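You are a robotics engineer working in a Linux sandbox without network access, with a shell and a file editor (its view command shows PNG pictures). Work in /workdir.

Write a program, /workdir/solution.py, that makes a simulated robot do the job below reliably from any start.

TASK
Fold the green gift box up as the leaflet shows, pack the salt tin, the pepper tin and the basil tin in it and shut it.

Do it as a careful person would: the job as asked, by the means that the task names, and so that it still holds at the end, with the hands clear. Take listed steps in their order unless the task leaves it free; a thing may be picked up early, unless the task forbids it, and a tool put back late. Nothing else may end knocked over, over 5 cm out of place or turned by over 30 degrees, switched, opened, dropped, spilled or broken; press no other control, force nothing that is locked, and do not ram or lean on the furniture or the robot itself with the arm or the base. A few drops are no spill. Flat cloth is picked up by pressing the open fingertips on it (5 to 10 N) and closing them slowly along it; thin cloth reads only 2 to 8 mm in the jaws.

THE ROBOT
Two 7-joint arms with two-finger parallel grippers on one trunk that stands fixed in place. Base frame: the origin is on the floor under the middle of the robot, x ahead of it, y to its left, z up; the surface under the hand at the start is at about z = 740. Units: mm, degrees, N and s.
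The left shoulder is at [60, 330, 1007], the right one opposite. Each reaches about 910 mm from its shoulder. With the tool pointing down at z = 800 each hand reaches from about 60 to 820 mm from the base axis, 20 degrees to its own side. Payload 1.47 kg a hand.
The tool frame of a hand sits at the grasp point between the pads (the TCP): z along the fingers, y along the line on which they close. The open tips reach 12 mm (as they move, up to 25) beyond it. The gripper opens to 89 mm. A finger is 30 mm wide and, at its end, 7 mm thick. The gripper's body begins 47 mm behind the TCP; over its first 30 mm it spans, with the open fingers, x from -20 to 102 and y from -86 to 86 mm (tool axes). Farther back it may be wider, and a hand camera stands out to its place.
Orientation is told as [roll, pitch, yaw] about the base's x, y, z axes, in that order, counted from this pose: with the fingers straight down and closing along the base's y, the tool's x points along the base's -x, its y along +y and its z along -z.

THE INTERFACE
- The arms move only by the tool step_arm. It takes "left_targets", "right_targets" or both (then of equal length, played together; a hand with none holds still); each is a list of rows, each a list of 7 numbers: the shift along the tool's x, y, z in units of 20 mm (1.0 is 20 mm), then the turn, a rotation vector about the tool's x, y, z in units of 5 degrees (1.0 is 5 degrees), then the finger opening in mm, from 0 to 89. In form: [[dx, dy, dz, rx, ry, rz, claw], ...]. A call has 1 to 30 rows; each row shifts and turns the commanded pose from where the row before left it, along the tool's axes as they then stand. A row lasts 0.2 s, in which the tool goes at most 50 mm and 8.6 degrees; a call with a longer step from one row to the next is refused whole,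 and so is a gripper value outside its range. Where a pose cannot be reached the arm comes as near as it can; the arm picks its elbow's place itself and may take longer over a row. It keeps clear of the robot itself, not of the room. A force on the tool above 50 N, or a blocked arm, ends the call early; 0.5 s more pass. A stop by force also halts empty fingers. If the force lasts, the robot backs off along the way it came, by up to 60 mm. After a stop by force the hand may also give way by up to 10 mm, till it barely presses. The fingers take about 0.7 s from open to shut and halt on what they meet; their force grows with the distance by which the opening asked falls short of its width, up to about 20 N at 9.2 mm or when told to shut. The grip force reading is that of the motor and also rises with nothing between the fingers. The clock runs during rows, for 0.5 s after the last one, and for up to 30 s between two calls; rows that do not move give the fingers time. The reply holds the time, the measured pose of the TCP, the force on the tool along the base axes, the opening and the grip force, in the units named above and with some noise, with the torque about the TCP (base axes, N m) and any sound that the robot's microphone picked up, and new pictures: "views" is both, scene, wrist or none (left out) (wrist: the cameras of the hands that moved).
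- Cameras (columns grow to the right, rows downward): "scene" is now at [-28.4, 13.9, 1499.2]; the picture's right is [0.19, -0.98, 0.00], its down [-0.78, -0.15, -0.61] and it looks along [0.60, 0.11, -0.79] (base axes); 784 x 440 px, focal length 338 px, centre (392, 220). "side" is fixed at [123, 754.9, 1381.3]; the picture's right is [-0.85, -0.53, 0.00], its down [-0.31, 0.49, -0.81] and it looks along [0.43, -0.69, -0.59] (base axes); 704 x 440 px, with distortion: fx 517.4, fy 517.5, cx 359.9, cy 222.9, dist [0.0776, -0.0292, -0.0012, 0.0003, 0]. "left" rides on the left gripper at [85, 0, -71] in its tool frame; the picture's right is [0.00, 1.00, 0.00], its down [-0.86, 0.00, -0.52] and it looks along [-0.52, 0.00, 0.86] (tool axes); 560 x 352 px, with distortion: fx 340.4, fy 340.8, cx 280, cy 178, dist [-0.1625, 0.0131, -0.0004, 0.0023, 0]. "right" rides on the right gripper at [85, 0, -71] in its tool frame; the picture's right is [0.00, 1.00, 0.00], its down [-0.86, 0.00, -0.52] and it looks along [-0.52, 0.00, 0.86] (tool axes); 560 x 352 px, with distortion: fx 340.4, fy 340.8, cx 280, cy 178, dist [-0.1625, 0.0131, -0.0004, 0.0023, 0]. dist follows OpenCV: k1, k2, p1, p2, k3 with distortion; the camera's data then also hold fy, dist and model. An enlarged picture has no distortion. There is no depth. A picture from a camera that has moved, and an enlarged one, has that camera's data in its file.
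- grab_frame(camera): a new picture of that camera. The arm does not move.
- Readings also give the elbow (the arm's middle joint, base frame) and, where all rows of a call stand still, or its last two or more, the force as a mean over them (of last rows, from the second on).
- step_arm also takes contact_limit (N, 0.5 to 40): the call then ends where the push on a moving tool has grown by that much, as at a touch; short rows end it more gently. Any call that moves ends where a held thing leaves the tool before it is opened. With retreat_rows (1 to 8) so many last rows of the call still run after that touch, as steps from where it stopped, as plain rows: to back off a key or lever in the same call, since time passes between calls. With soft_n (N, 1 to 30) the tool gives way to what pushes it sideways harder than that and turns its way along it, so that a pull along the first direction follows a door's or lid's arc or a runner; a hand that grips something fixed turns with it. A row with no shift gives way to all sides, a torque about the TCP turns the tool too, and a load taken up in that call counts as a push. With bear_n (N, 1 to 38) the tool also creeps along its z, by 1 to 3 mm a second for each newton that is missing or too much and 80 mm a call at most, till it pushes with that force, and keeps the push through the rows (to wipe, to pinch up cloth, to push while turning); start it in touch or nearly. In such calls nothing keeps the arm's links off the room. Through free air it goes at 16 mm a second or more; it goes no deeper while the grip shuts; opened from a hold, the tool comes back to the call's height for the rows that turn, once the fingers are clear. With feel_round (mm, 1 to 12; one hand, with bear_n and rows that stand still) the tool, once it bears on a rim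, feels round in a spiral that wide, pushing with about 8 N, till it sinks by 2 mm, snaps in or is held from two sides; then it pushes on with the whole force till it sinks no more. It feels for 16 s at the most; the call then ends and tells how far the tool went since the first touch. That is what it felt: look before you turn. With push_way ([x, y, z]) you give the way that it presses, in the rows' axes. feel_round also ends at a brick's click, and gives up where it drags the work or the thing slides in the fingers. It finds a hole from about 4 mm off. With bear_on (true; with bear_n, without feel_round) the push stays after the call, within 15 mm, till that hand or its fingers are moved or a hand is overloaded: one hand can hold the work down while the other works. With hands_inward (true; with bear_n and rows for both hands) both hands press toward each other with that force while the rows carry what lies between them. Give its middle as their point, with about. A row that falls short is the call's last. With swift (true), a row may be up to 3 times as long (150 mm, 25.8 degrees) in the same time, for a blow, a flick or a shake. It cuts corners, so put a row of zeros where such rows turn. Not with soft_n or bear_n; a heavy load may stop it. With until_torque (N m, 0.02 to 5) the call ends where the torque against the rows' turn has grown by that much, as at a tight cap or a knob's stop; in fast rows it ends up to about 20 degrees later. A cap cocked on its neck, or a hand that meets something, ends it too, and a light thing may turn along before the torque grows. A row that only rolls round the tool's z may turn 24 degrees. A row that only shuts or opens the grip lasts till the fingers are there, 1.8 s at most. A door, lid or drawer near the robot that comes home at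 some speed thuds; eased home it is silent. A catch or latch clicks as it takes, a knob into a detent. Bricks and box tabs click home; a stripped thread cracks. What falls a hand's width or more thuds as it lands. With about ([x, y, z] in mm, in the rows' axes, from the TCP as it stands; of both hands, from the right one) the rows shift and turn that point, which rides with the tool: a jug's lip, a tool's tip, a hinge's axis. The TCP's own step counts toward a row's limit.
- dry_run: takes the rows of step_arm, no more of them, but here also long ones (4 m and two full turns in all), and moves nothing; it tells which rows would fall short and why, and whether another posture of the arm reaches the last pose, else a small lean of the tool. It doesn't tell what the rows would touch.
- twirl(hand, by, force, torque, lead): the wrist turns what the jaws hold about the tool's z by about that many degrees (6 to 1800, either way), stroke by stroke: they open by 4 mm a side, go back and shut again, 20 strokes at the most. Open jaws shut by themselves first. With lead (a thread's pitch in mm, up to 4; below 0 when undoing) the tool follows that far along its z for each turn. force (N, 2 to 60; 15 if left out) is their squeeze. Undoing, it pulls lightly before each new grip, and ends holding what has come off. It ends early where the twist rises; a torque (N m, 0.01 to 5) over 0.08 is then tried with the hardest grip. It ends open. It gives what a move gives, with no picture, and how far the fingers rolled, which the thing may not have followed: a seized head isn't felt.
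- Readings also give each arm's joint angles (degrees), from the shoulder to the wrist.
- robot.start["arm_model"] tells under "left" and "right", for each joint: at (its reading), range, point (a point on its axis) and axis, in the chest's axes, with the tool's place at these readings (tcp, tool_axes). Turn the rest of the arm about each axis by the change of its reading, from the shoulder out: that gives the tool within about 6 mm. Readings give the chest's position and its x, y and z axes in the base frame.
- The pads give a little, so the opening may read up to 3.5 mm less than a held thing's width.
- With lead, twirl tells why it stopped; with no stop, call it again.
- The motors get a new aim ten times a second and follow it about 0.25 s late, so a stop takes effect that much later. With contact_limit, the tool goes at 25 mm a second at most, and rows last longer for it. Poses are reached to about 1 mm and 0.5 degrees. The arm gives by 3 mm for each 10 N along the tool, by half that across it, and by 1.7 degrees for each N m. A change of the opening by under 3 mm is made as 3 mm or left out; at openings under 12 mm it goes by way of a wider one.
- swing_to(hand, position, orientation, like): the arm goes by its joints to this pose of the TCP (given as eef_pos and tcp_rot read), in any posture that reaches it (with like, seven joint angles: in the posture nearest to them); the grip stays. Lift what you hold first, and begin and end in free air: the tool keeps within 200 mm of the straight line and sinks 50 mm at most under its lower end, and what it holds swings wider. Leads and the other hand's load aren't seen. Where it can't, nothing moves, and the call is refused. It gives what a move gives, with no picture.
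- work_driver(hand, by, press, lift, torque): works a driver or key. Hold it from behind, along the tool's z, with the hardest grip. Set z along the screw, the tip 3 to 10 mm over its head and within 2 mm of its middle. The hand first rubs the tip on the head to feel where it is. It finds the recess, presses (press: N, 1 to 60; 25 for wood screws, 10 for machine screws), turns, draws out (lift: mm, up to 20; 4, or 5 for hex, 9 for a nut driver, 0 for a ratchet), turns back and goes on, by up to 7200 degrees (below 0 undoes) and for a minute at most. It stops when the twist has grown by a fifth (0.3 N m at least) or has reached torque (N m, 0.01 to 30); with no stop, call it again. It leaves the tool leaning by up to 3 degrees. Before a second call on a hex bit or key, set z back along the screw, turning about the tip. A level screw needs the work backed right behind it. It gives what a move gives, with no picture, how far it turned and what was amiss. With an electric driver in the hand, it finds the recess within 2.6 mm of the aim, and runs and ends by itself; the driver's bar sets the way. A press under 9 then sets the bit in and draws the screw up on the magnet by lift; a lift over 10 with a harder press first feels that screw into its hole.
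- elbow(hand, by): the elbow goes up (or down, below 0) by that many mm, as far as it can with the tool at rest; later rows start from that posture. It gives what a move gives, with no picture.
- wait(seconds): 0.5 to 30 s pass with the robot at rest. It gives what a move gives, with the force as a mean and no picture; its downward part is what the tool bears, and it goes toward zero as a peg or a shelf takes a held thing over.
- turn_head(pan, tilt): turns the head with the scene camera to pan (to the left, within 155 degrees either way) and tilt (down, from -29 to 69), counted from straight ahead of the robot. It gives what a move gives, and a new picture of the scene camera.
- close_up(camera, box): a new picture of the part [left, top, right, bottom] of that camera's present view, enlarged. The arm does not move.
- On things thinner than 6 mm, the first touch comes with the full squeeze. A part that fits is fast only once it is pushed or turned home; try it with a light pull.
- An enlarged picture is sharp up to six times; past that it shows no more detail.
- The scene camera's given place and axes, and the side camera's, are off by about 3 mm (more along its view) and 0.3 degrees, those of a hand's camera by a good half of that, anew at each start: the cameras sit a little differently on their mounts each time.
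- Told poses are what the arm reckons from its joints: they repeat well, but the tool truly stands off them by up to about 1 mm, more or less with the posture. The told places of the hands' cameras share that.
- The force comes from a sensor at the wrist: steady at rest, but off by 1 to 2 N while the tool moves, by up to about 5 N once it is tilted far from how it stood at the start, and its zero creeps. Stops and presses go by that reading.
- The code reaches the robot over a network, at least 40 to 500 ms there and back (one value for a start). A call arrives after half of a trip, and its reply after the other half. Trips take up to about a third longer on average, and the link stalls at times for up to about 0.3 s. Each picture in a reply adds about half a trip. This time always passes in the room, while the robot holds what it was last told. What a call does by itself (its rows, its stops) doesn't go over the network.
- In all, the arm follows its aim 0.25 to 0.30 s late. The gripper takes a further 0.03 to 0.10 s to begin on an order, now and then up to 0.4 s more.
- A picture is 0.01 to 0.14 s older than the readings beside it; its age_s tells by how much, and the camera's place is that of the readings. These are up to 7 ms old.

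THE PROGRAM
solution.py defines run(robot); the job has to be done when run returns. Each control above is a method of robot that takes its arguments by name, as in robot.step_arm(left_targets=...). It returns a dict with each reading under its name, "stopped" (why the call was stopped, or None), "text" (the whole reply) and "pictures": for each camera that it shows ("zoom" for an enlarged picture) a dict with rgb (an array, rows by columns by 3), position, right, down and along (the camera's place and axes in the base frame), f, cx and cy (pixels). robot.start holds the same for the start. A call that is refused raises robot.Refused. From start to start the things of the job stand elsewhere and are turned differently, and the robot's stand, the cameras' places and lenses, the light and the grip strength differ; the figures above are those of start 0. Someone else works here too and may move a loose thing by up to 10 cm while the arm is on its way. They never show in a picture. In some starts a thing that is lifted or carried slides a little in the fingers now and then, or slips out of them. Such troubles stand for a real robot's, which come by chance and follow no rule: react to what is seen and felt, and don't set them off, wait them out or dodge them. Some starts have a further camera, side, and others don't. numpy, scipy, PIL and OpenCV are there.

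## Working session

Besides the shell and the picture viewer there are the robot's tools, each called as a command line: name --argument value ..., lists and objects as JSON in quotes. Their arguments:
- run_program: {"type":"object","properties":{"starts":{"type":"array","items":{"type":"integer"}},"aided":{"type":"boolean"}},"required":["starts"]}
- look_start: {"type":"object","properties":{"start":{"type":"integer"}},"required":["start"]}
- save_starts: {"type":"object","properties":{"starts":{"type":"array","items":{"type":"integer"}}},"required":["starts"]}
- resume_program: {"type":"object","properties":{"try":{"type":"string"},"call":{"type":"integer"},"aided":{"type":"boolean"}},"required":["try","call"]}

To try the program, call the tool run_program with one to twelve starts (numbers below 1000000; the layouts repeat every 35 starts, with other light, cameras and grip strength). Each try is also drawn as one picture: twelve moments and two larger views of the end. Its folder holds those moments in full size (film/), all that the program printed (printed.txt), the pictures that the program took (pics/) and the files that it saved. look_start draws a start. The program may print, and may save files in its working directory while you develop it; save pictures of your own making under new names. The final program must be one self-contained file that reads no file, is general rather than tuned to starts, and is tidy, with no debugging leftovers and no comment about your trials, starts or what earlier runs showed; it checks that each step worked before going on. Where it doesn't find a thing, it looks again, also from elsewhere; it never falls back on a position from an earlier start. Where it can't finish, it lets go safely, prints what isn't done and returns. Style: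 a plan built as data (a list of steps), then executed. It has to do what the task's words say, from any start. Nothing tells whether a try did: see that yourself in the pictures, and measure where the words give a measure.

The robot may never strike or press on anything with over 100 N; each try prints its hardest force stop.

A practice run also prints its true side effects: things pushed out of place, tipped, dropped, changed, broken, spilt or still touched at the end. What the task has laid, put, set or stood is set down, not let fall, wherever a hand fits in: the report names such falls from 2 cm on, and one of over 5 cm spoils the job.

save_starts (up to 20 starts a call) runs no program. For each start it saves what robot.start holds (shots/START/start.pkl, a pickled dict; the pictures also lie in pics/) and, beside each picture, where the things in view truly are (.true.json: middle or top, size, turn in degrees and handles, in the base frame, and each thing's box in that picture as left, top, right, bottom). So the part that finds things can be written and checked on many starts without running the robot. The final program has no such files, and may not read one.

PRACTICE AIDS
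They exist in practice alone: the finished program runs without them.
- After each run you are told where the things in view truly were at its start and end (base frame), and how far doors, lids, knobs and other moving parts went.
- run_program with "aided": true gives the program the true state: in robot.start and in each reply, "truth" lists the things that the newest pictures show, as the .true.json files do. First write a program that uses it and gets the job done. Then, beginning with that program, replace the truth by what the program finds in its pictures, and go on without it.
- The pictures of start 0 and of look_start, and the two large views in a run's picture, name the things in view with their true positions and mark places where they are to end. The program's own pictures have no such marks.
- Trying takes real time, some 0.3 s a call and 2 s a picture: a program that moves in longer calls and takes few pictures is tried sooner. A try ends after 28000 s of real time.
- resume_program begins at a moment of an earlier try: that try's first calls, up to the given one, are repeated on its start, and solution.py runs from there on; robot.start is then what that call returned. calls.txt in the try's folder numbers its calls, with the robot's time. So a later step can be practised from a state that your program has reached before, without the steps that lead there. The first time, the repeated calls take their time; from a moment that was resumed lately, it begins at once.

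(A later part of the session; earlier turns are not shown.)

run_program --starts '[87,106,86,143,147,152,153,154,155,157,159,141]' --aided true

```text
start 87: the program ran to its end; ended at 1181 s after 596 calls; force stops 1, the hardest at 50 N; side effects: none; picture: runs/093_start87/film.png
truly, at the start (base frame, mm): green gift box middle [495.0, 134.0, 741.0], turned -106.0 degrees; salt tin middle [329.0, 372.0, 749.0], turned -136.0 degrees; green gift box inside top [499.0, 133.0, 743.0], turned -106.0 degrees; pepper tin middle [633.0, -155.0, 749.0], turned -141.0 degrees; basil tin middle [359.0, -103.0, 749.0], turned 96.0 degrees; green gift box right inner wall middle [443.0, -48.0, 741.0], turned to 0.0 degrees (shut 90.0, open 0.0); green gift box right wall top middle [452.0, -15.0, 741.0], turned to 0.0 degrees (shut 90.0, open 0.0); green gift box left front ear middle [445.0, 262.0, 741.0], turned to -0.0 degrees (shut 90.0, open 0.0); green gift box right outer wall middle [462.0, 19.0, 741.0], turned to -0.0 degrees (shut 90.0, open 0.0); green gift box front wall middle [413.0, 158.0, 741.0], turned to 0.0 degrees (shut 90.0, open 0.0); green gift box right back ear middle [546.0, 6.0, 741.0], turned to 0.0 degrees (shut 90.0, open 0.0); green gift box right front ear middle [384.0, 53.0, 741.0], turned to -0.0 degrees (shut 90.0, open 0.0); green gift box left outer wall middle [529.0, 249.0, 741.0], turned to -0.0 degrees (shut 90.0, open 0.0); green gift box left wall top middle [538.0, 283.0, 741.0], turned to 0.0 degrees (shut 90.0, open 0.0); green gift box left inner wall middle [548.0, 316.0, 741.0], turned to 0.0 degrees (shut 90.0, open 0.0); green gift box right lid wing middle [630.0, -9.0, 741.0], turned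 to 0.0 degrees (shut 90.0, open 0.0)
truly, at the end (base frame, mm): green gift box middle [480.0, 47.0, 741.0], turned -90.0 degrees; salt tin middle [487.0, 90.0, 752.0], turned 178.0 degrees; pepper tin middle [487.0, 6.0, 752.0], turned 1.0 degrees; basil tin middle [482.0, 48.0, 752.0], turned -180.0 degrees; green gift box left wall top middle [481.0, 132.0, 804.0], turned to 93.3 degrees (shut 90.0, open 0.0); green gift box left outer wall middle [481.0, 136.0, 773.0], turned to 89.6 degrees (shut 90.0, open 0.0); green gift box left front ear middle [450.0, 132.0, 772.0], turned to 89.5 degrees (shut 90.0, open 0.0); green gift box left lid wing middle [482.0, 125.0, 779.0], turned to 89.0 degrees (shut 90.0, open 0.0); green gift box left inner wall middle [481.0, 129.0, 773.0], turned to 86.1 degrees (shut 90.0, open 0.0); green gift box left back ear middle [510.0, 132.0, 771.0], turned to 89.5 degrees (shut 90.0, open 0.0); green gift box lid middle [481.0, 47.0, 802.0], turned to 91.5 degrees (shut 90.0, open 0.0); green gift box right wall top middle [480.0, -38.0, 804.0], turned to 90.4 degrees (shut 90.0, open 0.0); green gift box front wall middle [426.0, 47.0, 773.0], turned to 89.3 degrees (shut 90.0, open 0.0); green gift box tuck flap middle [429.0, 47.0, 772.0], turned to 88.1 degrees (shut 90.0, open 0.0); green gift box right outer wall middle [480.0, -41.0, 773.0], turned to 89.6 degrees (shut 90.0, open 0.0); green gift box right front ear middle [450.0, -38.0, 772.0], turned to 89.5 degrees (shut 90.0, open 0.0)
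truly, parts that move: green gift box right inner wall turns from 90 (shut) to 0 (open) degrees: 0 at the start, 0 to 115.6 on the way, 88.9 at the end; green gift box right wall top turns from 90 (shut) to 0 (open) degrees: 0 at the start, 0 to 91.6 on the way, 90.4 at the end; green gift box left front ear turns from 90 (shut) to 0 (open) degrees: -0 at the start, -42.5 to 146.2 on the way, 89.5 at the end; green gift box right outer wall turns from 90 (shut) to 0 (open) degrees: -0 at the start, -0 to 90.4 on the way, 89.6 at the end; green gift box front wall turns from 90 (shut) to 0 (open) degrees: 0 at the start, 0 to 150.5 on the way, 89.3 at the end; green gift box right back ear turns from 90 (shut) to 0 (open) degrees: 0 at the start, -1.1 to 152.6 on the way, 89.5 at the end; green gift box right front ear turns from 90 (shut) to 0 (open) degrees: -0 at the start, -42.5 to 145.5 on the way, 89.5 at the end; green gift box left outer wall turns from 90 (shut) to 0 (open) degrees: -0 at the start, -0 to 90.4 on the way, 89.6 at the end
Trouble in 'pull the blank to the edge': stopped in row 4 (left hand): the force on the tool passed its limit at 50 N (the readings are from after the stop); the commanded pose is now the measured one
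ok 596

start 106: the program ran to its end; ended at 1186 s after 611 calls; force stops 0; side effects: none; picture: runs/093_start106/film.png
truly, at the start (base frame, mm): green gift box middle [528.0, 142.0, 741.0], turned -97.0 degrees; salt tin middle [709.0, 336.0, 749.0], turned -150.0 degrees; green gift box inside top [532.0, 141.0, 743.0], turned -97.0 degrees; pepper tin middle [610.0, -196.0, 749.0], turned -70.0 degrees; basil tin middle [698.0, -133.0, 749.0], turned 118.0 degrees; green gift box left wall top middle [548.0, 295.0, 741.0], turned to 0.0 degrees (shut 90.0, open 0.0); green gift box left inner wall middle [552.0, 329.0, 741.0], turned to 0.0 degrees (shut 90.0, open 0.0); green gift box left front ear middle [459.0, 260.0, 741.0], turned to -0.0 degrees (shut 90.0, open 0.0); green gift box left outer wall middle [543.0, 261.0, 741.0], turned to -0.0 degrees (shut 90.0, open 0.0); green gift box right inner wall middle [504.0, -46.0, 741.0], turned to 0.0 degrees (shut 90.0, open 0.0); green gift box left back ear middle [625.0, 239.0, 741.0], turned to 0.0 degrees (shut 90.0, open 0.0); green gift box right wall top middle [508.0, -12.0, 741.0], turned to 0.0 degrees (shut 90.0, open 0.0); green gift box front wall middle [444.0, 153.0, 741.0], turned to 0.0 degrees (shut 90.0, open 0.0); green gift box right outer wall middle [513.0, 23.0, 741.0], turned to -0.0 degrees (shut 90.0, open 0.0); green gift box right front ear middle [431.0, 45.0, 741.0], turned to -0.0 degrees (shut 90.0, open 0.0); green gift box back wall middle [613.0, 131.0, 741.0], turned to -0.0 degrees (shut 90.0, open 0.0)
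truly, at the end (base frame, mm): green gift box middle [482.0, 47.0, 741.0], turned -91.0 degrees; salt tin middle [492.0, 88.0, 752.0], turned 177.0 degrees; green gift box inside top [486.0, 47.0, 743.0], turned -91.0 degrees; pepper tin middle [492.0, 4.0, 752.0], turned -1.0 degrees; basil tin middle [491.0, 46.0, 752.0], turned 178.0 degrees; green gift box left wall top middle [484.0, 132.0, 805.0], turned to 89.2 degrees (shut 90.0, open 0.0); green gift box left outer wall middle [484.0, 136.0, 773.0], turned to 89.6 degrees (shut 90.0, open 0.0); green gift box left front ear middle [453.0, 133.0, 772.0], turned to 89.5 degrees (shut 90.0, open 0.0); green gift box left lid wing middle [484.0, 124.0, 780.0], turned to 89.2 degrees (shut 90.0, open 0.0); green gift box left inner wall middle [484.0, 128.0, 774.0], turned to 90.1 degrees (shut 90.0, open 0.0); green gift box left back ear middle [513.0, 132.0, 771.0], turned to 89.5 degrees (shut 90.0, open 0.0); green gift box lid middle [482.0, 47.0, 803.0], turned to 90.3 degrees (shut 90.0, open 0.0); green gift box right wall top middle [480.0, -38.0, 805.0], turned to 90.1 degrees (shut 90.0, open 0.0); green gift box tuck flap middle [430.0, 48.0, 774.0], turned to 89.3 degrees (shut 90.0, open 0.0); green gift box front wall middle [428.0, 48.0, 773.0], turned to 89.2 degrees (shut 90.0, open 0.0); green gift box right outer wall middle [480.0, -42.0, 773.0], turned to 89.6 degrees (shut 90.0, open 0.0)
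truly, parts that move: green gift box left wall top turns from 90 (shut) to 0 (open) degrees: 0 at the start, 0 to 92.2 on the way, 89.2 at the end; green gift box left inner wall turns from 90 (shut) to 0 (open) degrees: 0 at the start, 0 to 112.2 on the way, 90.1 at the end; green gift box left front ear turns from 90 (shut) to 0 (open) degrees: -0 at the start, -27.9 to 146.3 on the way, 89.5 at the end; green gift box left outer wall turns from 90 (shut) to 0 (open) degrees: -0 at the start, -0 to 90.4 on the way, 89.6 at the end; green gift box right inner wall turns from 90 (shut) to 0 (open) degrees: 0 at the start, 0 to 117.8 on the way, 89.2 at the end; green gift box left back ear turns from 90 (shut) to 0 (open) degrees: 0 at the start, -1.4 to 150.5 on the way, 89.5 at the end; green gift box right wall top turns from 90 (shut) to 0 (open) degrees: 0 at the start, 0 to 91.4 on the way, 90.1 at the end; green gift box front wall turns from 90 (shut) to 0 (open) degrees: 0 at the start, 0 to 146.7 on the way, 89.2 at the end
Trouble in 'pack the pepper tin': the right hand has no proper hold
Trouble in 'pack the basil tin': the right hand has no proper hold
ok 611

start 86: the program ran to its end; ended at 1120 s after 584 calls; force stops 0; side effects: none; picture: runs/093_start86/film.png
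truly, at the start (base frame, mm): green gift box middle [617.0, -42.0, 741.0], turned -159.0 degrees; salt tin middle [560.0, 167.0, 749.0], turned 120.0 degrees; green gift box inside top [619.0, -45.0, 743.0], turned -159.0 degrees; pepper tin middle [641.0, -375.0, 749.0], turned 2.0 degrees; basil tin middle [465.0, -356.0, 749.0], turned -151.0 degrees; green gift box right lid wing middle [584.0, -236.0, 741.0], turned to 0.0 degrees (shut 90.0, open 0.0); green gift box right front ear middle [486.0, -2.0, 741.0], turned to -0.0 degrees (shut 90.0, open 0.0); green gift box right back ear middle [546.0, -159.0, 741.0], turned to 0.0 degrees (shut 90.0, open 0.0); green gift box right inner wall middle [441.0, -109.0, 741.0], turned to 0.0 degrees (shut 90.0, open 0.0); green gift box right wall top middle [473.0, -97.0, 741.0], turned to 0.0 degrees (shut 90.0, open 0.0); green gift box front wall middle [587.0, 38.0, 741.0], turned to 0.0 degrees (shut 90.0, open 0.0); green gift box right outer wall middle [505.0, -84.0, 741.0], turned to -0.0 degrees (shut 90.0, open 0.0); green gift box tuck flap middle [706.0, -275.0, 741.0], turned to -0.0 degrees (shut 90.0, open 0.0); green gift box lid middle [678.0, -200.0, 741.0], turned to -0.0 degrees (shut 90.0, open 0.0); green gift box back wall middle [648.0, -122.0, 741.0], turned to -0.0 degrees (shut 90.0, open 0.0)
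truly, at the end (base frame, mm): green gift box middle [473.0, -52.0, 741.0], turned -91.0 degrees; salt tin middle [478.0, -10.0, 752.0], turned -2.0 degrees; green gift box inside top [477.0, -52.0, 743.0], turned -91.0 degrees; pepper tin middle [477.0, -95.0, 752.0], turned -1.0 degrees; basil tin middle [476.0, -52.0, 752.0], turned 179.0 degrees; green gift box right wall top middle [471.0, -137.0, 805.0], turned to 90.0 degrees (shut 90.0, open 0.0); green gift box right outer wall middle [471.0, -141.0, 773.0], turned to 89.6 degrees (shut 90.0, open 0.0); green gift box right front ear middle [441.0, -137.0, 772.0], turned to 89.5 degrees (shut 90.0, open 0.0); green gift box right lid wing middle [473.0, -129.0, 779.0], turned to 89.0 degrees (shut 90.0, open 0.0); green gift box right inner wall middle [472.0, -133.0, 774.0], turned to 89.3 degrees (shut 90.0, open 0.0); green gift box right back ear middle [501.0, -138.0, 771.0], turned to 89.5 degrees (shut 90.0, open 0.0); green gift box lid middle [473.0, -52.0, 802.0], turned to 91.4 degrees (shut 90.0, open 0.0); green gift box left wall top middle [474.0, 33.0, 805.0], turned to 88.8 degrees (shut 90.0, open 0.0); green gift box front wall middle [418.0, -51.0, 773.0], turned to 89.2 degrees (shut 90.0, open 0.0); green gift box tuck flap middle [421.0, -51.0, 772.0], turned to 88.2 degrees (shut 90.0, open 0.0); green gift box back wall middle [526.0, -53.0, 773.0], turned to 91.2 degrees (shut 90.0, open 0.0)
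truly, parts that move: green gift box right lid wing turns from 90 (shut) to 0 (open) degrees: 0 at the start, -2.1 to 149.7 on the way, 89 at the end; green gift box right front ear turns from 90 (shut) to 0 (open) degrees: -0 at the start, -27.9 to 147.8 on the way, 89.5 at the end; green gift box right back ear turns from 90 (shut) to 0 (open) degrees: 0 at the start, -1.2 to 153.4 on the way, 89.5 at the end; green gift box right inner wall turns from 90 (shut) to 0 (open) degrees: 0 at the start, 0 to 117.2 on the way, 89.3 at the end; green gift box right wall top turns from 90 (shut) to 0 (open) degrees: 0 at the start, 0 to 91.4 on the way, 90 at the end; green gift box front wall turns from 90 (shut) to 0 (open) degrees: 0 at the start, 0 to 146.9 on the way, 89.2 at the end; green gift box right outer wall turns from 90 (shut) to 0 (open) degrees: -0 at the start, -0 to 90.4 on the way, 89.6 at the end; green gift box tuck flap turns from 90 (shut) to 0 (open) degrees: -0 at the start, -1.2 to 118.7 on the way, 88.2 at the end
Trouble in 'pack the pepper tin': the right hand has no proper hold
ok 584

start 143: the program ran to its end; ended at 1166 s after 561 calls; force stops 0; side effects: none; picture: runs/093_start143/film.png
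truly, at the start (base frame, mm): green gift box middle [604.0, 56.0, 741.0], turned 167.0 degrees; salt tin middle [568.0, 242.0, 749.0], turned 45.0 degrees; green gift box inside top [603.0, 52.0, 743.0], turned 167.0 degrees; pepper tin middle [529.0, -367.0, 749.0], turned -86.0 degrees; basil tin middle [745.0, -308.0, 749.0], turned 163.0 degrees; green gift box right wall top middle [453.0, 90.0, 741.0], turned to -0.0 degrees (shut 90.0, open 0.0); green gift box right inner wall middle [419.0, 97.0, 741.0], turned to 0.0 degrees (shut 90.0, open 0.0); green gift box right outer wall middle [487.0, 82.0, 741.0], turned to -0.0 degrees (shut 90.0, open 0.0); green gift box right front ear middle [516.0, 162.0, 741.0], turned to -0.0 degrees (shut 90.0, open 0.0); green gift box right back ear middle [479.0, -2.0, 741.0], turned to 0.0 degrees (shut 90.0, open 0.0); green gift box front wall middle [623.0, 139.0, 741.0], turned to 0.0 degrees (shut 90.0, open 0.0); green gift box tuck flap middle [548.0, -188.0, 741.0], turned to -0.0 degrees (shut 90.0, open 0.0); green gift box right lid wing middle [469.0, -88.0, 741.0], turned to 0.0 degrees (shut 90.0, open 0.0); green gift box back wall middle [585.0, -28.0, 741.0], turned to -0.0 degrees (shut 90.0, open 0.0); green gift box lid middle [566.0, -110.0, 741.0], turned to -0.0 degrees (shut 90.0, open 0.0); green gift box left front ear middle [728.0, 113.0, 741.0], turned to -0.0 degrees (shut 90.0, open 0.0)
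truly, at the end (base frame, mm): green gift box middle [479.0, -28.0, 741.0], turned -91.0 degrees; salt tin middle [486.0, 13.0, 752.0], turned -2.0 degrees; green gift box inside top [483.0, -28.0, 743.0], turned -91.0 degrees; pepper tin middle [484.0, -70.0, 752.0], turned -1.0 degrees; basil tin middle [485.0, -29.0, 752.0], turned 179.0 degrees; green gift box right wall top middle [478.0, -113.0, 805.0], turned to 89.8 degrees (shut 90.0, open 0.0); green gift box right outer wall middle [478.0, -117.0, 773.0], turned to 89.6 degrees (shut 90.0, open 0.0); green gift box right front ear middle [448.0, -113.0, 772.0], turned to 89.5 degrees (shut 90.0, open 0.0); green gift box right lid wing middle [479.0, -105.0, 779.0], turned to 90.1 degrees (shut 90.0, open 0.0); green gift box right inner wall middle [478.0, -110.0, 774.0], turned to 89.6 degrees (shut 90.0, open 0.0); green gift box right back ear middle [508.0, -114.0, 771.0], turned to 89.5 degrees (shut 90.0, open 0.0); green gift box left wall top middle [480.0, 57.0, 805.0], turned to 89.9 degrees (shut 90.0, open 0.0); green gift box left outer wall middle [480.0, 60.0, 773.0], turned to 89.6 degrees (shut 90.0, open 0.0); green gift box left front ear middle [449.0, 57.0, 772.0], turned to 89.5 degrees (shut 90.0, open 0.0); green gift box left lid wing middle [481.0, 49.0, 779.0], turned to 89.0 degrees (shut 90.0, open 0.0); green gift box left inner wall middle [480.0, 53.0, 774.0], turned to 89.4 degrees (shut 90.0, open 0.0)
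truly, parts that move: green gift box right wall top turns from 90 (shut) to 0 (open) degrees: -0 at the start, -0.1 to 91.1 on the way, 89.8 at the end; green gift box right inner wall turns from 90 (shut) to 0 (open) degrees: 0 at the start, -0.1 to 116.1 on the way, 89.6 at the end; green gift box right outer wall turns from 90 (shut) to 0 (open) degrees: -0 at the start, -1.2 to 90.4 on the way, 89.6 at the end; green gift box right front ear turns from 90 (shut) to 0 (open) degrees: -0 at the start, -31.4 to 147.2 on the way, 89.5 at the end; green gift box right back ear turns from 90 (shut) to 0 (open) degrees: 0 at the start, -1.7 to 152.8 on the way, 89.5 at the end; green gift box front wall turns from 90 (shut) to 0 (open) degrees: 0 at the start, 0 to 147.9 on the way, 89.2 at the end; green gift box tuck flap turns from 90 (shut) to 0 (open) degrees: -0 at the start, -1.2 to 118.2 on the way, 88.5 at the end; green gift box right lid wing turns from 90 (shut) to 0 (open) degrees: 0 at the start, -2.4 to 151.8 on the way, 90.1 at the end
ok 561

start 147: the program ran to its end; ended at 1092 s after 545 calls; force stops 0; side effects: none; picture: runs/093_start147/film.png
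truly, at the start (base frame, mm): green gift box middle [506.0, -75.0, 741.0], turned -106.0 degrees; salt tin middle [451.0, 314.0, 749.0], turned 22.0 degrees; green gift box inside top [509.0, -76.0, 743.0], turned -106.0 degrees; pepper tin middle [569.0, -309.0, 749.0], turned -62.0 degrees; basil tin middle [741.0, -289.0, 749.0], turned -97.0 degrees; green gift box right inner wall middle [453.0, -257.0, 741.0], turned to 0.0 degrees (shut 90.0, open 0.0); green gift box left front ear middle [455.0, 53.0, 741.0], turned to -0.0 degrees (shut 90.0, open 0.0); green gift box right wall top middle [462.0, -224.0, 741.0], turned to 0.0 degrees (shut 90.0, open 0.0); green gift box left inner wall middle [558.0, 107.0, 741.0], turned to 0.0 degrees (shut 90.0, open 0.0); green gift box right outer wall middle [472.0, -190.0, 741.0], turned to -0.0 degrees (shut 90.0, open 0.0); green gift box left wall top middle [549.0, 74.0, 741.0], turned to 0.0 degrees (shut 90.0, open 0.0); green gift box left outer wall middle [539.0, 40.0, 741.0], turned to -0.0 degrees (shut 90.0, open 0.0); green gift box right front ear middle [394.0, -156.0, 741.0], turned to -0.0 degrees (shut 90.0, open 0.0); green gift box right back ear middle [556.0, -203.0, 741.0], turned to 0.0 degrees (shut 90.0, open 0.0); green gift box front wall middle [424.0, -51.0, 741.0], turned to 0.0 degrees (shut 90.0, open 0.0); green gift box left back ear middle [617.0, 6.0, 741.0], turned to 0.0 degrees (shut 90.0, open 0.0)
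truly, at the end (base frame, mm): green gift box middle [478.0, -1.0, 741.0], turned -91.0 degrees; salt tin middle [484.0, 42.0, 752.0], turned -3.0 degrees; green gift box inside top [482.0, -1.0, 743.0], turned -91.0 degrees; basil tin middle [484.0, 0.0, 752.0], turned -2.0 degrees; green gift box right wall top middle [476.0, -86.0, 804.0], turned to 92.1 degrees (shut 90.0, open 0.0); green gift box left wall top middle [480.0, 84.0, 805.0], turned to 90.1 degrees (shut 90.0, open 0.0); green gift box right outer wall middle [476.0, -89.0, 773.0], turned to 89.6 degrees (shut 90.0, open 0.0); green gift box right front ear middle [446.0, -85.0, 772.0], turned to 89.5 degrees (shut 90.0, open 0.0); green gift box left outer wall middle [480.0, 88.0, 773.0], turned to 89.6 degrees (shut 90.0, open 0.0); green gift box left front ear middle [449.0, 85.0, 772.0], turned to 89.5 degrees (shut 90.0, open 0.0); green gift box right lid wing middle [478.0, -78.0, 779.0], turned to 89.2 degrees (shut 90.0, open 0.0); green gift box right inner wall middle [476.0, -82.0, 773.0], turned to 87.2 degrees (shut 90.0, open 0.0); green gift box left lid wing middle [481.0, 77.0, 779.0], turned to 89.0 degrees (shut 90.0, open 0.0); green gift box left inner wall middle [480.0, 81.0, 774.0], turned to 89.3 degrees (shut 90.0, open 0.0); green gift box left back ear middle [510.0, 84.0, 771.0], turned to 89.5 degrees (shut 90.0, open 0.0); green gift box lid middle [479.0, -1.0, 803.0], turned to 90.9 degrees (shut 90.0, open 0.0)
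truly, parts that move: green gift box right inner wall turns from 90 (shut) to 0 (open) degrees: 0 at the start, 0 to 116.2 on the way, 87.2 at the end; green gift box left front ear turns from 90 (shut) to 0 (open) degrees: -0 at the start, -26.6 to 144.5 on the way, 89.5 at the end; green gift box right wall top turns from 90 (shut) to 0 (open) degrees: 0 at the start, 0 to 93.4 on the way, 92.1 at the end; green gift box left inner wall turns from 90 (shut) to 0 (open) degrees: 0 at the start, 0 to 113.7 on the way, 89.3 at the end; green gift box right outer wall turns from 90 (shut) to 0 (open) degrees: -0 at the start, -0 to 90.4 on the way, 89.6 at the end; green gift box left wall top turns from 90 (shut) to 0 (open) degrees: 0 at the start, 0 to 93.2 on the way, 90.1 at the end; green gift box left outer wall turns from 90 (shut) to 0 (open) degrees: -0 at the start, -0 to 90.4 on the way, 89.6 at the end; green gift box right front ear turns from 90 (shut) to 0 (open) degrees: -0 at the start, -26.6 to 146.8 on the way, 89.5 at the end
ok 545

start 152: the program ran to its end; ended at 1218 s after 615 calls; force stops 0; side effects: none; picture: runs/093_start152/film.png
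truly, at the start (base frame, mm): green gift box middle [561.0, 48.0, 741.0], turned -37.0 degrees; salt tin middle [457.0, 231.0, 749.0], turned -25.0 degrees; green gift box inside top [563.0, 52.0, 743.0], turned -37.0 degrees; pepper tin middle [722.0, -286.0, 749.0], turned 45.0 degrees; basil tin middle [455.0, -413.0, 749.0], turned -82.0 degrees; green gift box left wall top middle [437.0, 141.0, 741.0], turned to 0.0 degrees (shut 90.0, open 0.0); green gift box left outer wall middle [465.0, 120.0, 741.0], turned to -0.0 degrees (shut 90.0, open 0.0); green gift box left inner wall middle [409.0, 161.0, 741.0], turned to 0.0 degrees (shut 90.0, open 0.0); green gift box left front ear middle [424.0, 46.0, 741.0], turned to -0.0 degrees (shut 90.0, open 0.0); green gift box left back ear middle [524.0, 181.0, 741.0], turned to 0.0 degrees (shut 90.0, open 0.0); green gift box front wall middle [510.0, -20.0, 741.0], turned to 0.0 degrees (shut 90.0, open 0.0); green gift box back wall middle [612.0, 117.0, 741.0], turned to -0.0 degrees (shut 90.0, open 0.0); green gift box left lid wing middle [582.0, 244.0, 741.0], turned to 0.0 degrees (shut 90.0, open 0.0); green gift box right front ear middle [598.0, -84.0, 741.0], turned to -0.0 degrees (shut 90.0, open 0.0); green gift box lid middle [662.0, 185.0, 741.0], turned to -0.0 degrees (shut 90.0, open 0.0); green gift box right outer wall middle [657.0, -23.0, 741.0], turned to -0.0 degrees (shut 90.0, open 0.0)
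truly, at the end (base frame, mm): green gift box middle [483.0, -30.0, 741.0], turned -86.0 degrees; salt tin middle [486.0, 15.0, 752.0], turned 4.0 degrees; green gift box inside top [487.0, -29.0, 743.0], turned -86.0 degrees; pepper tin middle [492.0, -74.0, 752.0], turned -175.0 degrees; basil tin middle [491.0, -28.0, 752.0], turned 5.0 degrees; green gift box right wall top middle [489.0, -115.0, 805.0], turned to 89.5 degrees (shut 90.0, open 0.0); green gift box right front ear middle [459.0, -117.0, 772.0], turned to 89.5 degrees (shut 90.0, open 0.0); green gift box right outer wall middle [489.0, -118.0, 773.0], turned to 89.6 degrees (shut 90.0, open 0.0); green gift box right lid wing middle [490.0, -106.0, 779.0], turned to 90.4 degrees (shut 90.0, open 0.0); green gift box right inner wall middle [489.0, -111.0, 774.0], turned to 89.8 degrees (shut 90.0, open 0.0); green gift box right back ear middle [518.0, -113.0, 771.0], turned to 89.5 degrees (shut 90.0, open 0.0); green gift box left wall top middle [478.0, 55.0, 805.0], turned to 88.9 degrees (shut 90.0, open 0.0); green gift box left outer wall middle [477.0, 59.0, 773.0], turned to 89.6 degrees (shut 90.0, open 0.0); green gift box left front ear middle [447.0, 53.0, 772.0], turned to 89.5 degrees (shut 90.0, open 0.0); green gift box left lid wing middle [479.0, 48.0, 779.0], turned to 89.0 degrees (shut 90.0, open 0.0); green gift box left inner wall middle [478.0, 52.0, 774.0], turned to 90.4 degrees (shut 90.0, open 0.0)
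truly, parts that move: green gift box left wall top turns from 90 (shut) to 0 (open) degrees: 0 at the start, 0 to 91 on the way, 88.9 at the end; green gift box left outer wall turns from 90 (shut) to 0 (open) degrees: -0 at the start, -0 to 90.4 on the way, 89.6 at the end; green gift box left inner wall turns from 90 (shut) to 0 (open) degrees: 0 at the start, 0 to 110.5 on the way, 90.4 at the end; green gift box left front ear turns from 90 (shut) to 0 (open) degrees: -0 at the start, -40.2 to 144.9 on the way, 89.5 at the end; green gift box left back ear turns from 90 (shut) to 0 (open) degrees: 0 at the start, -0.3 to 148.4 on the way, 89.5 at the end; green gift box front wall turns from 90 (shut) to 0 (open) degrees: 0 at the start, 0 to 149.9 on the way, 89.3 at the end; green gift box back wall turns from 90 (shut) to 0 (open) degrees: -0 at the start, -0 to 134.4 on the way, 91 at the end; green gift box left lid wing turns from 90 (shut) to 0 (open) degrees: 0 at the start, 0 to 149.3 on the way, 89 at the end
Trouble in 'pack the salt tin': the left hand has no proper hold
ok 615

start 153: the program ran to its end; ended at 1289 s after 626 calls; force stops 0; side effects: none; picture: runs/093_start153/film.png
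truly, at the start (base frame, mm): green gift box middle [541.0, -7.0, 741.0], turned -86.0 degrees; salt tin middle [442.0, 332.0, 749.0], turned -103.0 degrees; green gift box inside top [545.0, -7.0, 743.0], turned -86.0 degrees; pepper tin middle [388.0, -139.0, 749.0], turned -172.0 degrees; basil tin middle [446.0, -287.0, 749.0], turned -50.0 degrees; green gift box right front ear middle [463.0, -121.0, 741.0], turned to -0.0 degrees (shut 90.0, open 0.0); green gift box right inner wall middle [552.0, -196.0, 741.0], turned to 0.0 degrees (shut 90.0, open 0.0); green gift box right wall top middle [550.0, -161.0, 741.0], turned to 0.0 degrees (shut 90.0, open 0.0); green gift box right outer wall middle [548.0, -127.0, 741.0], turned to -0.0 degrees (shut 90.0, open 0.0); green gift box left front ear middle [450.0, 97.0, 741.0], turned to -0.0 degrees (shut 90.0, open 0.0); green gift box left inner wall middle [529.0, 182.0, 741.0], turned to 0.0 degrees (shut 90.0, open 0.0); green gift box left wall top middle [531.0, 148.0, 741.0], turned to 0.0 degrees (shut 90.0, open 0.0); green gift box front wall middle [456.0, -12.0, 741.0], turned to 0.0 degrees (shut 90.0, open 0.0); green gift box left outer wall middle [533.0, 113.0, 741.0], turned to -0.0 degrees (shut 90.0, open 0.0); green gift box right back ear middle [631.0, -110.0, 741.0], turned to 0.0 degrees (shut 90.0, open 0.0); green gift box left back ear middle [618.0, 107.0, 741.0], turned to 0.0 degrees (shut 90.0, open 0.0)
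truly, at the end (base frame, mm): green gift box middle [481.0, 26.0, 741.0], turned -92.0 degrees; salt tin middle [486.0, 71.0, 752.0], turned 177.0 degrees; green gift box inside top [485.0, 26.0, 743.0], turned -92.0 degrees; pepper tin middle [484.0, -13.0, 752.0], turned 178.0 degrees; basil tin middle [482.0, 28.0, 752.0], turned -2.0 degrees; green gift box left wall top middle [484.0, 111.0, 805.0], turned to 87.2 degrees (shut 90.0, open 0.0); green gift box left front ear middle [453.0, 112.0, 772.0], turned to 89.5 degrees (shut 90.0, open 0.0); green gift box left outer wall middle [484.0, 115.0, 773.0], turned to 89.6 degrees (shut 90.0, open 0.0); green gift box left lid wing middle [484.0, 104.0, 779.0], turned to 89.1 degrees (shut 90.0, open 0.0); green gift box left inner wall middle [483.0, 108.0, 774.0], turned to 92.2 degrees (shut 90.0, open 0.0); green gift box left back ear middle [513.0, 110.0, 771.0], turned to 89.5 degrees (shut 90.0, open 0.0); green gift box right wall top middle [478.0, -59.0, 804.0], turned to 90.6 degrees (shut 90.0, open 0.0); green gift box right outer wall middle [478.0, -62.0, 773.0], turned to 89.6 degrees (shut 90.0, open 0.0); green gift box right front ear middle [447.0, -58.0, 772.0], turned to 89.5 degrees (shut 90.0, open 0.0); green gift box right lid wing middle [479.0, -51.0, 779.0], turned to 89.1 degrees (shut 90.0, open 0.0); green gift box right inner wall middle [478.0, -55.0, 773.0], turned to 88.7 degrees (shut 90.0, open 0.0)
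truly, parts that move: green gift box right front ear turns from 90 (shut) to 0 (open) degrees: -0 at the start, -27.9 to 148.4 on the way, 89.5 at the end; green gift box right inner wall turns from 90 (shut) to 0 (open) degrees: 0 at the start, 0 to 125 on the way, 88.7 at the end; green gift box right wall top turns from 90 (shut) to 0 (open) degrees: 0 at the start, -0.3 to 91.8 on the way, 90.6 at the end; green gift box right outer wall turns from 90 (shut) to 0 (open) degrees: -0 at the start, -0 to 90.4 on the way, 89.6 at the end; green gift box left front ear turns from 90 (shut) to 0 (open) degrees: -0 at the start, -27.9 to 142.6 on the way, 89.5 at the end; green gift box left inner wall turns from 90 (shut) to 0 (open) degrees: 0 at the start, 0 to 114.7 on the way, 92.2 at the end; green gift box left wall top turns from 90 (shut) to 0 (open) degrees: 0 at the start, 0 to 91.7 on the way, 87.2 at the end; green gift box front wall turns from 90 (shut) to 0 (open) degrees: 0 at the start, 0 to 146.9 on the way, 89.2 at the end
Trouble in 'move tins out of the way': the right hand has no proper hold
Trouble in 'latch the right side': the right wall's tabs did not click
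ok 626

start 154: the program ran to its end; ended at 1195 s after 596 calls; force stops 0; side effects: none; picture: runs/093_start154/film.png
truly, at the start (base frame, mm): green gift box middle [569.0, 35.0, 741.0], turned -99.0 degrees; salt tin middle [443.0, 321.0, 749.0], turned 96.0 degrees; green gift box inside top [573.0, 34.0, 743.0], turned -99.0 degrees; pepper tin middle [631.0, -245.0, 749.0], turned 132.0 degrees; basil tin middle [789.0, -235.0, 749.0], turned -109.0 degrees; green gift box left front ear middle [504.0, 156.0, 741.0], turned to -0.0 degrees (shut 90.0, open 0.0); green gift box right inner wall middle [539.0, -152.0, 741.0], turned to 0.0 degrees (shut 90.0, open 0.0); green gift box front wall middle [485.0, 49.0, 741.0], turned to 0.0 degrees (shut 90.0, open 0.0); green gift box right wall top middle [545.0, -118.0, 741.0], turned to 0.0 degrees (shut 90.0, open 0.0); green gift box left outer wall middle [589.0, 153.0, 741.0], turned to -0.0 degrees (shut 90.0, open 0.0); green gift box left wall top middle [594.0, 188.0, 741.0], turned to 0.0 degrees (shut 90.0, open 0.0); green gift box left inner wall middle [600.0, 222.0, 741.0], turned to 0.0 degrees (shut 90.0, open 0.0); green gift box right outer wall middle [550.0, -83.0, 741.0], turned to -0.0 degrees (shut 90.0, open 0.0); green gift box right back ear middle [635.0, -86.0, 741.0], turned to 0.0 degrees (shut 90.0, open 0.0); green gift box right front ear middle [469.0, -59.0, 741.0], turned to -0.0 degrees (shut 90.0, open 0.0); green gift box left back ear middle [670.0, 129.0, 741.0], turned to 0.0 degrees (shut 90.0, open 0.0)
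truly, at the end (base frame, mm): green gift box middle [481.0, 47.0, 741.0], turned -88.0 degrees; salt tin middle [485.0, 89.0, 752.0], turned 2.0 degrees; green gift box inside top [485.0, 47.0, 743.0], turned -88.0 degrees; pepper tin middle [488.0, 6.0, 752.0], turned -177.0 degrees; green gift box left wall top middle [478.0, 132.0, 805.0], turned to 90.4 degrees (shut 90.0, open 0.0); green gift box left outer wall middle [478.0, 135.0, 773.0], turned to 89.6 degrees (shut 90.0, open 0.0); green gift box left front ear middle [448.0, 131.0, 772.0], turned to 89.5 degrees (shut 90.0, open 0.0); green gift box left lid wing middle [479.0, 124.0, 780.0], turned to 89.0 degrees (shut 90.0, open 0.0); green gift box left inner wall middle [478.0, 128.0, 773.0], turned to 89.0 degrees (shut 90.0, open 0.0); green gift box left back ear middle [508.0, 133.0, 771.0], turned to 89.5 degrees (shut 90.0, open 0.0); green gift box lid middle [481.0, 47.0, 803.0], turned to 90.7 degrees (shut 90.0, open 0.0); green gift box right wall top middle [484.0, -39.0, 805.0], turned to 90.3 degrees (shut 90.0, open 0.0); green gift box tuck flap middle [430.0, 45.0, 773.0], turned to 88.9 degrees (shut 90.0, open 0.0); green gift box front wall middle [427.0, 45.0, 773.0], turned to 89.3 degrees (shut 90.0, open 0.0); green gift box right outer wall middle [484.0, -42.0, 773.0], turned to 89.6 degrees (shut 90.0, open 0.0); green gift box right front ear middle [453.0, -39.0, 772.0], turned to 89.5 degrees (shut 90.0, open 0.0)
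truly, parts that move: green gift box left front ear turns from 90 (shut) to 0 (open) degrees: -0 at the start, -30.5 to 146.4 on the way, 89.5 at the end; green gift box right inner wall turns from 90 (shut) to 0 (open) degrees: 0 at the start, 0 to 116.4 on the way, 89 at the end; green gift box front wall turns from 90 (shut) to 0 (open) degrees: 0 at the start, 0 to 147.7 on the way, 89.3 at the end; green gift box right wall top turns from 90 (shut) to 0 (open) degrees: 0 at the start, 0 to 91.3 on the way, 90.3 at the end; green gift box left outer wall turns from 90 (shut) to 0 (open) degrees: -0 at the start, -0 to 90.4 on the way, 89.6 at the end; green gift box left wall top turns from 90 (shut) to 0 (open) degrees: 0 at the start, 0 to 92 on the way, 90.4 at the end; green gift box left inner wall turns from 90 (shut) to 0 (open) degrees: 0 at the start, 0 to 111.4 on the way, 89 at the end; green gift box right outer wall turns from 90 (shut) to 0 (open) degrees: -0 at the start, -0 to 90.4 on the way, 89.6 at the end
Trouble in 'pack the pepper tin': the right hand has no proper hold
ok 596

start 155: the program ran to its end; ended at 1222 s after 573 calls; force stops 0; side effects: none; picture: runs/093_start155/film.png
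truly, at the start (base frame, mm): green gift box middle [545.0, 0.0, 741.0], turned 145.0 degrees; salt tin middle [592.0, 256.0, 749.0], turned -141.0 degrees; green gift box inside top [543.0, -4.0, 743.0], turned 145.0 degrees; pepper tin middle [495.0, -321.0, 749.0], turned 110.0 degrees; basil tin middle [671.0, -231.0, 749.0], turned 122.0 degrees; green gift box tuck flap middle [402.0, -205.0, 741.0], turned to -0.0 degrees (shut 90.0, open 0.0); green gift box lid middle [448.0, -140.0, 741.0], turned to -0.0 degrees (shut 90.0, open 0.0); green gift box right outer wall middle [446.0, 68.0, 741.0], turned to -0.0 degrees (shut 90.0, open 0.0); green gift box right wall top middle [418.0, 88.0, 741.0], turned to -0.0 degrees (shut 90.0, open 0.0); green gift box right front ear middle [504.0, 131.0, 741.0], turned to -0.0 degrees (shut 90.0, open 0.0); green gift box right inner wall middle [390.0, 108.0, 741.0], turned to -0.0 degrees (shut 90.0, open 0.0); green gift box left lid wing middle [530.0, -197.0, 741.0], turned to 0.0 degrees (shut 90.0, open 0.0); green gift box right lid wing middle [366.0, -82.0, 741.0], turned to 0.0 degrees (shut 90.0, open 0.0); green gift box back wall middle [496.0, -71.0, 741.0], turned to -0.0 degrees (shut 90.0, open 0.0); green gift box right back ear middle [408.0, -7.0, 741.0], turned to 0.0 degrees (shut 90.0, open 0.0); green gift box left back ear middle [586.0, -132.0, 741.0], turned to 0.0 degrees (shut 90.0, open 0.0)
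truly, at the end (base frame, mm): green gift box middle [478.0, -25.0, 741.0], turned -88.0 degrees; salt tin middle [479.0, 15.0, 752.0], turned -179.0 degrees; green gift box inside top [482.0, -25.0, 743.0], turned -88.0 degrees; pepper tin middle [484.0, -68.0, 752.0], turned -178.0 degrees; basil tin middle [482.0, -26.0, 752.0], turned -178.0 degrees; green gift box right wall top middle [481.0, -110.0, 805.0], turned to 89.4 degrees (shut 90.0, open 0.0); green gift box right outer wall middle [481.0, -113.0, 773.0], turned to 89.6 degrees (shut 90.0, open 0.0); green gift box right front ear middle [450.0, -111.0, 772.0], turned to 89.5 degrees (shut 90.0, open 0.0); green gift box right lid wing middle [482.0, -102.0, 779.0], turned to 89.8 degrees (shut 90.0, open 0.0); green gift box right inner wall middle [481.0, -106.0, 774.0], turned to 89.9 degrees (shut 90.0, open 0.0); green gift box right back ear middle [510.0, -109.0, 771.0], turned to 89.5 degrees (shut 90.0, open 0.0); green gift box left wall top middle [476.0, 60.0, 805.0], turned to 89.7 degrees (shut 90.0, open 0.0); green gift box left outer wall middle [476.0, 64.0, 773.0], turned to 89.6 degrees (shut 90.0, open 0.0); green gift box left front ear middle [446.0, 59.0, 772.0], turned to 89.5 degrees (shut 90.0, open 0.0); green gift box left lid wing middle [477.0, 52.0, 779.0], turned to 89.1 degrees (shut 90.0, open 0.0); green gift box left inner wall middle [476.0, 56.0, 774.0], turned to 89.6 degrees (shut 90.0, open 0.0)
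truly, parts that move: green gift box tuck flap turns from 90 (shut) to 0 (open) degrees: -0 at the start, -0.6 to 120.3 on the way, 88.2 at the end; green gift box lid turns from 90 (shut) to 0 (open) degrees: -0 at the start, -22.3 to 91.4 on the way, 91.4 at the end; green gift box right outer wall turns from 90 (shut) to 0 (open) degrees: -0 at the start, -0 to 90.4 on the way, 89.6 at the end; green gift box right wall top turns from 90 (shut) to 0 (open) degrees: -0 at the start, -0 to 91.1 on the way, 89.4 at the end; green gift box right front ear turns from 90 (shut) to 0 (open) degrees: -0 at the start, -34.3 to 145.7 on the way, 89.5 at the end; green gift box right inner wall turns from 90 (shut) to 0 (open) degrees: -0 at the start, -0 to 118.2 on the way, 89.9 at the end; green gift box left lid wing turns from 90 (shut) to 0 (open) degrees: 0 at the start, 0 to 149.4 on the way, 89.1 at the end; green gift box right lid wing turns from 90 (shut) to 0 (open) degrees: 0 at the start, -1.9 to 151.5 on the way, 89.8 at the end
ok 573

start 157: the program ran to its end; ended at 1115 s after 582 calls; force stops 0; side effects: none; picture: runs/093_start157/film.png
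truly, at the start (base frame, mm): green gift box middle [495.0, 134.0, 741.0], turned -106.0 degrees; salt tin middle [329.0, 372.0, 749.0], turned -136.0 degrees; green gift box inside top [499.0, 133.0, 743.0], turned -106.0 degrees; pepper tin middle [633.0, -155.0, 749.0], turned -141.0 degrees; basil tin middle [359.0, -103.0, 749.0], turned 96.0 degrees; green gift box right inner wall middle [443.0, -48.0, 741.0], turned to 0.0 degrees (shut 90.0, open 0.0); green gift box right wall top middle [452.0, -15.0, 741.0], turned to 0.0 degrees (shut 90.0, open 0.0); green gift box left front ear middle [445.0, 262.0, 741.0], turned to -0.0 degrees (shut 90.0, open 0.0); green gift box right outer wall middle [462.0, 19.0, 741.0], turned to -0.0 degrees (shut 90.0, open 0.0); green gift box right front ear middle [384.0, 53.0, 741.0], turned to -0.0 degrees (shut 90.0, open 0.0); green gift box front wall middle [413.0, 158.0, 741.0], turned to 0.0 degrees (shut 90.0, open 0.0); green gift box left outer wall middle [529.0, 249.0, 741.0], turned to -0.0 degrees (shut 90.0, open 0.0); green gift box left wall top middle [538.0, 283.0, 741.0], turned to 0.0 degrees (shut 90.0, open 0.0); green gift box right back ear middle [546.0, 6.0, 741.0], turned to 0.0 degrees (shut 90.0, open 0.0); green gift box left inner wall middle [548.0, 316.0, 741.0], turned to 0.0 degrees (shut 90.0, open 0.0); green gift box left back ear middle [606.0, 215.0, 741.0], turned to 0.0 degrees (shut 90.0, open 0.0)
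truly, at the end (base frame, mm): green gift box middle [475.0, 51.0, 741.0], turned -90.0 degrees; salt tin middle [481.0, 92.0, 752.0], turned 177.0 degrees; green gift box inside top [479.0, 51.0, 743.0], turned -90.0 degrees; pepper tin middle [479.0, 7.0, 752.0], turned 0.0 degrees; basil tin middle [479.0, 50.0, 752.0], turned 179.0 degrees; green gift box left wall top middle [475.0, 136.0, 805.0], turned to 89.5 degrees (shut 90.0, open 0.0); green gift box left outer wall middle [475.0, 139.0, 773.0], turned to 89.6 degrees (shut 90.0, open 0.0); green gift box left front ear middle [445.0, 136.0, 772.0], turned to 89.5 degrees (shut 90.0, open 0.0); green gift box left lid wing middle [476.0, 128.0, 779.0], turned to 89.1 degrees (shut 90.0, open 0.0); green gift box left inner wall middle [475.0, 132.0, 774.0], turned to 89.8 degrees (shut 90.0, open 0.0); green gift box left back ear middle [505.0, 136.0, 771.0], turned to 89.5 degrees (shut 90.0, open 0.0); green gift box lid middle [475.0, 51.0, 802.0], turned to 91.5 degrees (shut 90.0, open 0.0); green gift box right wall top middle [475.0, -35.0, 805.0], turned to 89.1 degrees (shut 90.0, open 0.0); green gift box front wall middle [420.0, 51.0, 773.0], turned to 89.3 degrees (shut 90.0, open 0.0); green gift box tuck flap middle [423.0, 51.0, 772.0], turned to 88.1 degrees (shut 90.0, open 0.0); green gift box back wall middle [528.0, 51.0, 773.0], turned to 91.0 degrees (shut 90.0, open 0.0)
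truly, parts that move: green gift box right inner wall turns from 90 (shut) to 0 (open) degrees: 0 at the start, 0 to 117.7 on the way, 90.2 at the end; green gift box right wall top turns from 90 (shut) to 0 (open) degrees: 0 at the start, 0 to 90.3 on the way, 89.1 at the end; green gift box left front ear turns from 90 (shut) to 0 (open) degrees: -0 at the start, -30.3 to 145.1 on the way, 89.5 at the end; green gift box right outer wall turns from 90 (shut) to 0 (open) degrees: -0 at the start, -0 to 90.4 on the way, 89.6 at the end; green gift box right front ear turns from 90 (shut) to 0 (open) degrees: -0 at the start, -30.3 to 147.4 on the way, 89.5 at the end; green gift box front wall turns from 90 (shut) to 0 (open) degrees: 0 at the start, 0 to 147.6 on the way, 89.3 at the end; green gift box left outer wall turns from 90 (shut) to 0 (open) degrees: -0 at the start, -0 to 90.4 on the way, 89.6 at the end; green gift box left wall top turns from 90 (shut) to 0 (open) degrees: 0 at the start, 0 to 92.6 on the way, 89.5 at the end
ok 582

start 159: the program ran to its end; ended at 1038 s after 545 calls; force stops 0; side effects: none; picture: runs/093_start159/film.png
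truly, at the start (base frame, mm): green gift box middle [571.0, -133.0, 741.0], turned 7.0 degrees; salt tin middle [523.0, 265.0, 749.0], turned -35.0 degrees; green gift box inside top [571.0, -129.0, 743.0], turned 7.0 degrees; pepper tin middle [410.0, -332.0, 749.0], turned 109.0 degrees; basil tin middle [684.0, -318.0, 749.0], turned 131.0 degrees; green gift box tuck flap middle [539.0, 115.0, 741.0], turned to -0.0 degrees (shut 90.0, open 0.0); green gift box lid middle [549.0, 35.0, 741.0], turned to -0.0 degrees (shut 90.0, open 0.0); green gift box left lid wing middle [450.0, 23.0, 741.0], turned to 0.0 degrees (shut 90.0, open 0.0); green gift box right lid wing middle [648.0, 48.0, 741.0], turned to 0.0 degrees (shut 90.0, open 0.0); green gift box back wall middle [560.0, -48.0, 741.0], turned to -0.0 degrees (shut 90.0, open 0.0); green gift box left back ear middle [452.0, -63.0, 741.0], turned to 0.0 degrees (shut 90.0, open 0.0); green gift box left front ear middle [474.0, -230.0, 741.0], turned to -0.0 degrees (shut 90.0, open 0.0); green gift box right back ear middle [668.0, -35.0, 741.0], turned to 0.0 degrees (shut 90.0, open 0.0); green gift box left inner wall middle [384.0, -157.0, 741.0], turned to 0.0 degrees (shut 90.0, open 0.0); green gift box left wall top middle [417.0, -153.0, 741.0], turned to 0.0 degrees (shut 90.0, open 0.0); green gift box left outer wall middle [452.0, -148.0, 741.0], turned to -0.0 degrees (shut 90.0, open 0.0)
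truly, at the end (base frame, mm): green gift box middle [478.0, -29.0, 741.0], turned -92.0 degrees; salt tin middle [485.0, 15.0, 752.0], turned 176.0 degrees; green gift box inside top [482.0, -29.0, 743.0], turned -92.0 degrees; pepper tin middle [484.0, -71.0, 752.0], turned 177.0 degrees; green gift box right wall top middle [475.0, -114.0, 805.0], turned to 89.8 degrees (shut 90.0, open 0.0); green gift box right outer wall middle [475.0, -118.0, 773.0], turned to 89.6 degrees (shut 90.0, open 0.0); green gift box right front ear middle [445.0, -113.0, 772.0], turned to 89.5 degrees (shut 90.0, open 0.0); green gift box right lid wing middle [477.0, -106.0, 779.0], turned to 89.2 degrees (shut 90.0, open 0.0); green gift box right inner wall middle [475.0, -110.0, 774.0], turned to 89.6 degrees (shut 90.0, open 0.0); green gift box right back ear middle [505.0, -115.0, 771.0], turned to 89.5 degrees (shut 90.0, open 0.0); green gift box left wall top middle [481.0, 56.0, 804.0], turned to 93.6 degrees (shut 90.0, open 0.0); green gift box left outer wall middle [481.0, 59.0, 773.0], turned to 89.6 degrees (shut 90.0, open 0.0); green gift box left front ear middle [451.0, 57.0, 772.0], turned to 89.5 degrees (shut 90.0, open 0.0); green gift box left lid wing middle [482.0, 48.0, 779.0], turned to 89.0 degrees (shut 90.0, open 0.0); green gift box left inner wall middle [481.0, 52.0, 773.0], turned to 85.7 degrees (shut 90.0, open 0.0); green gift box lid middle [479.0, -29.0, 802.0], turned to 91.3 degrees (shut 90.0, open 0.0)
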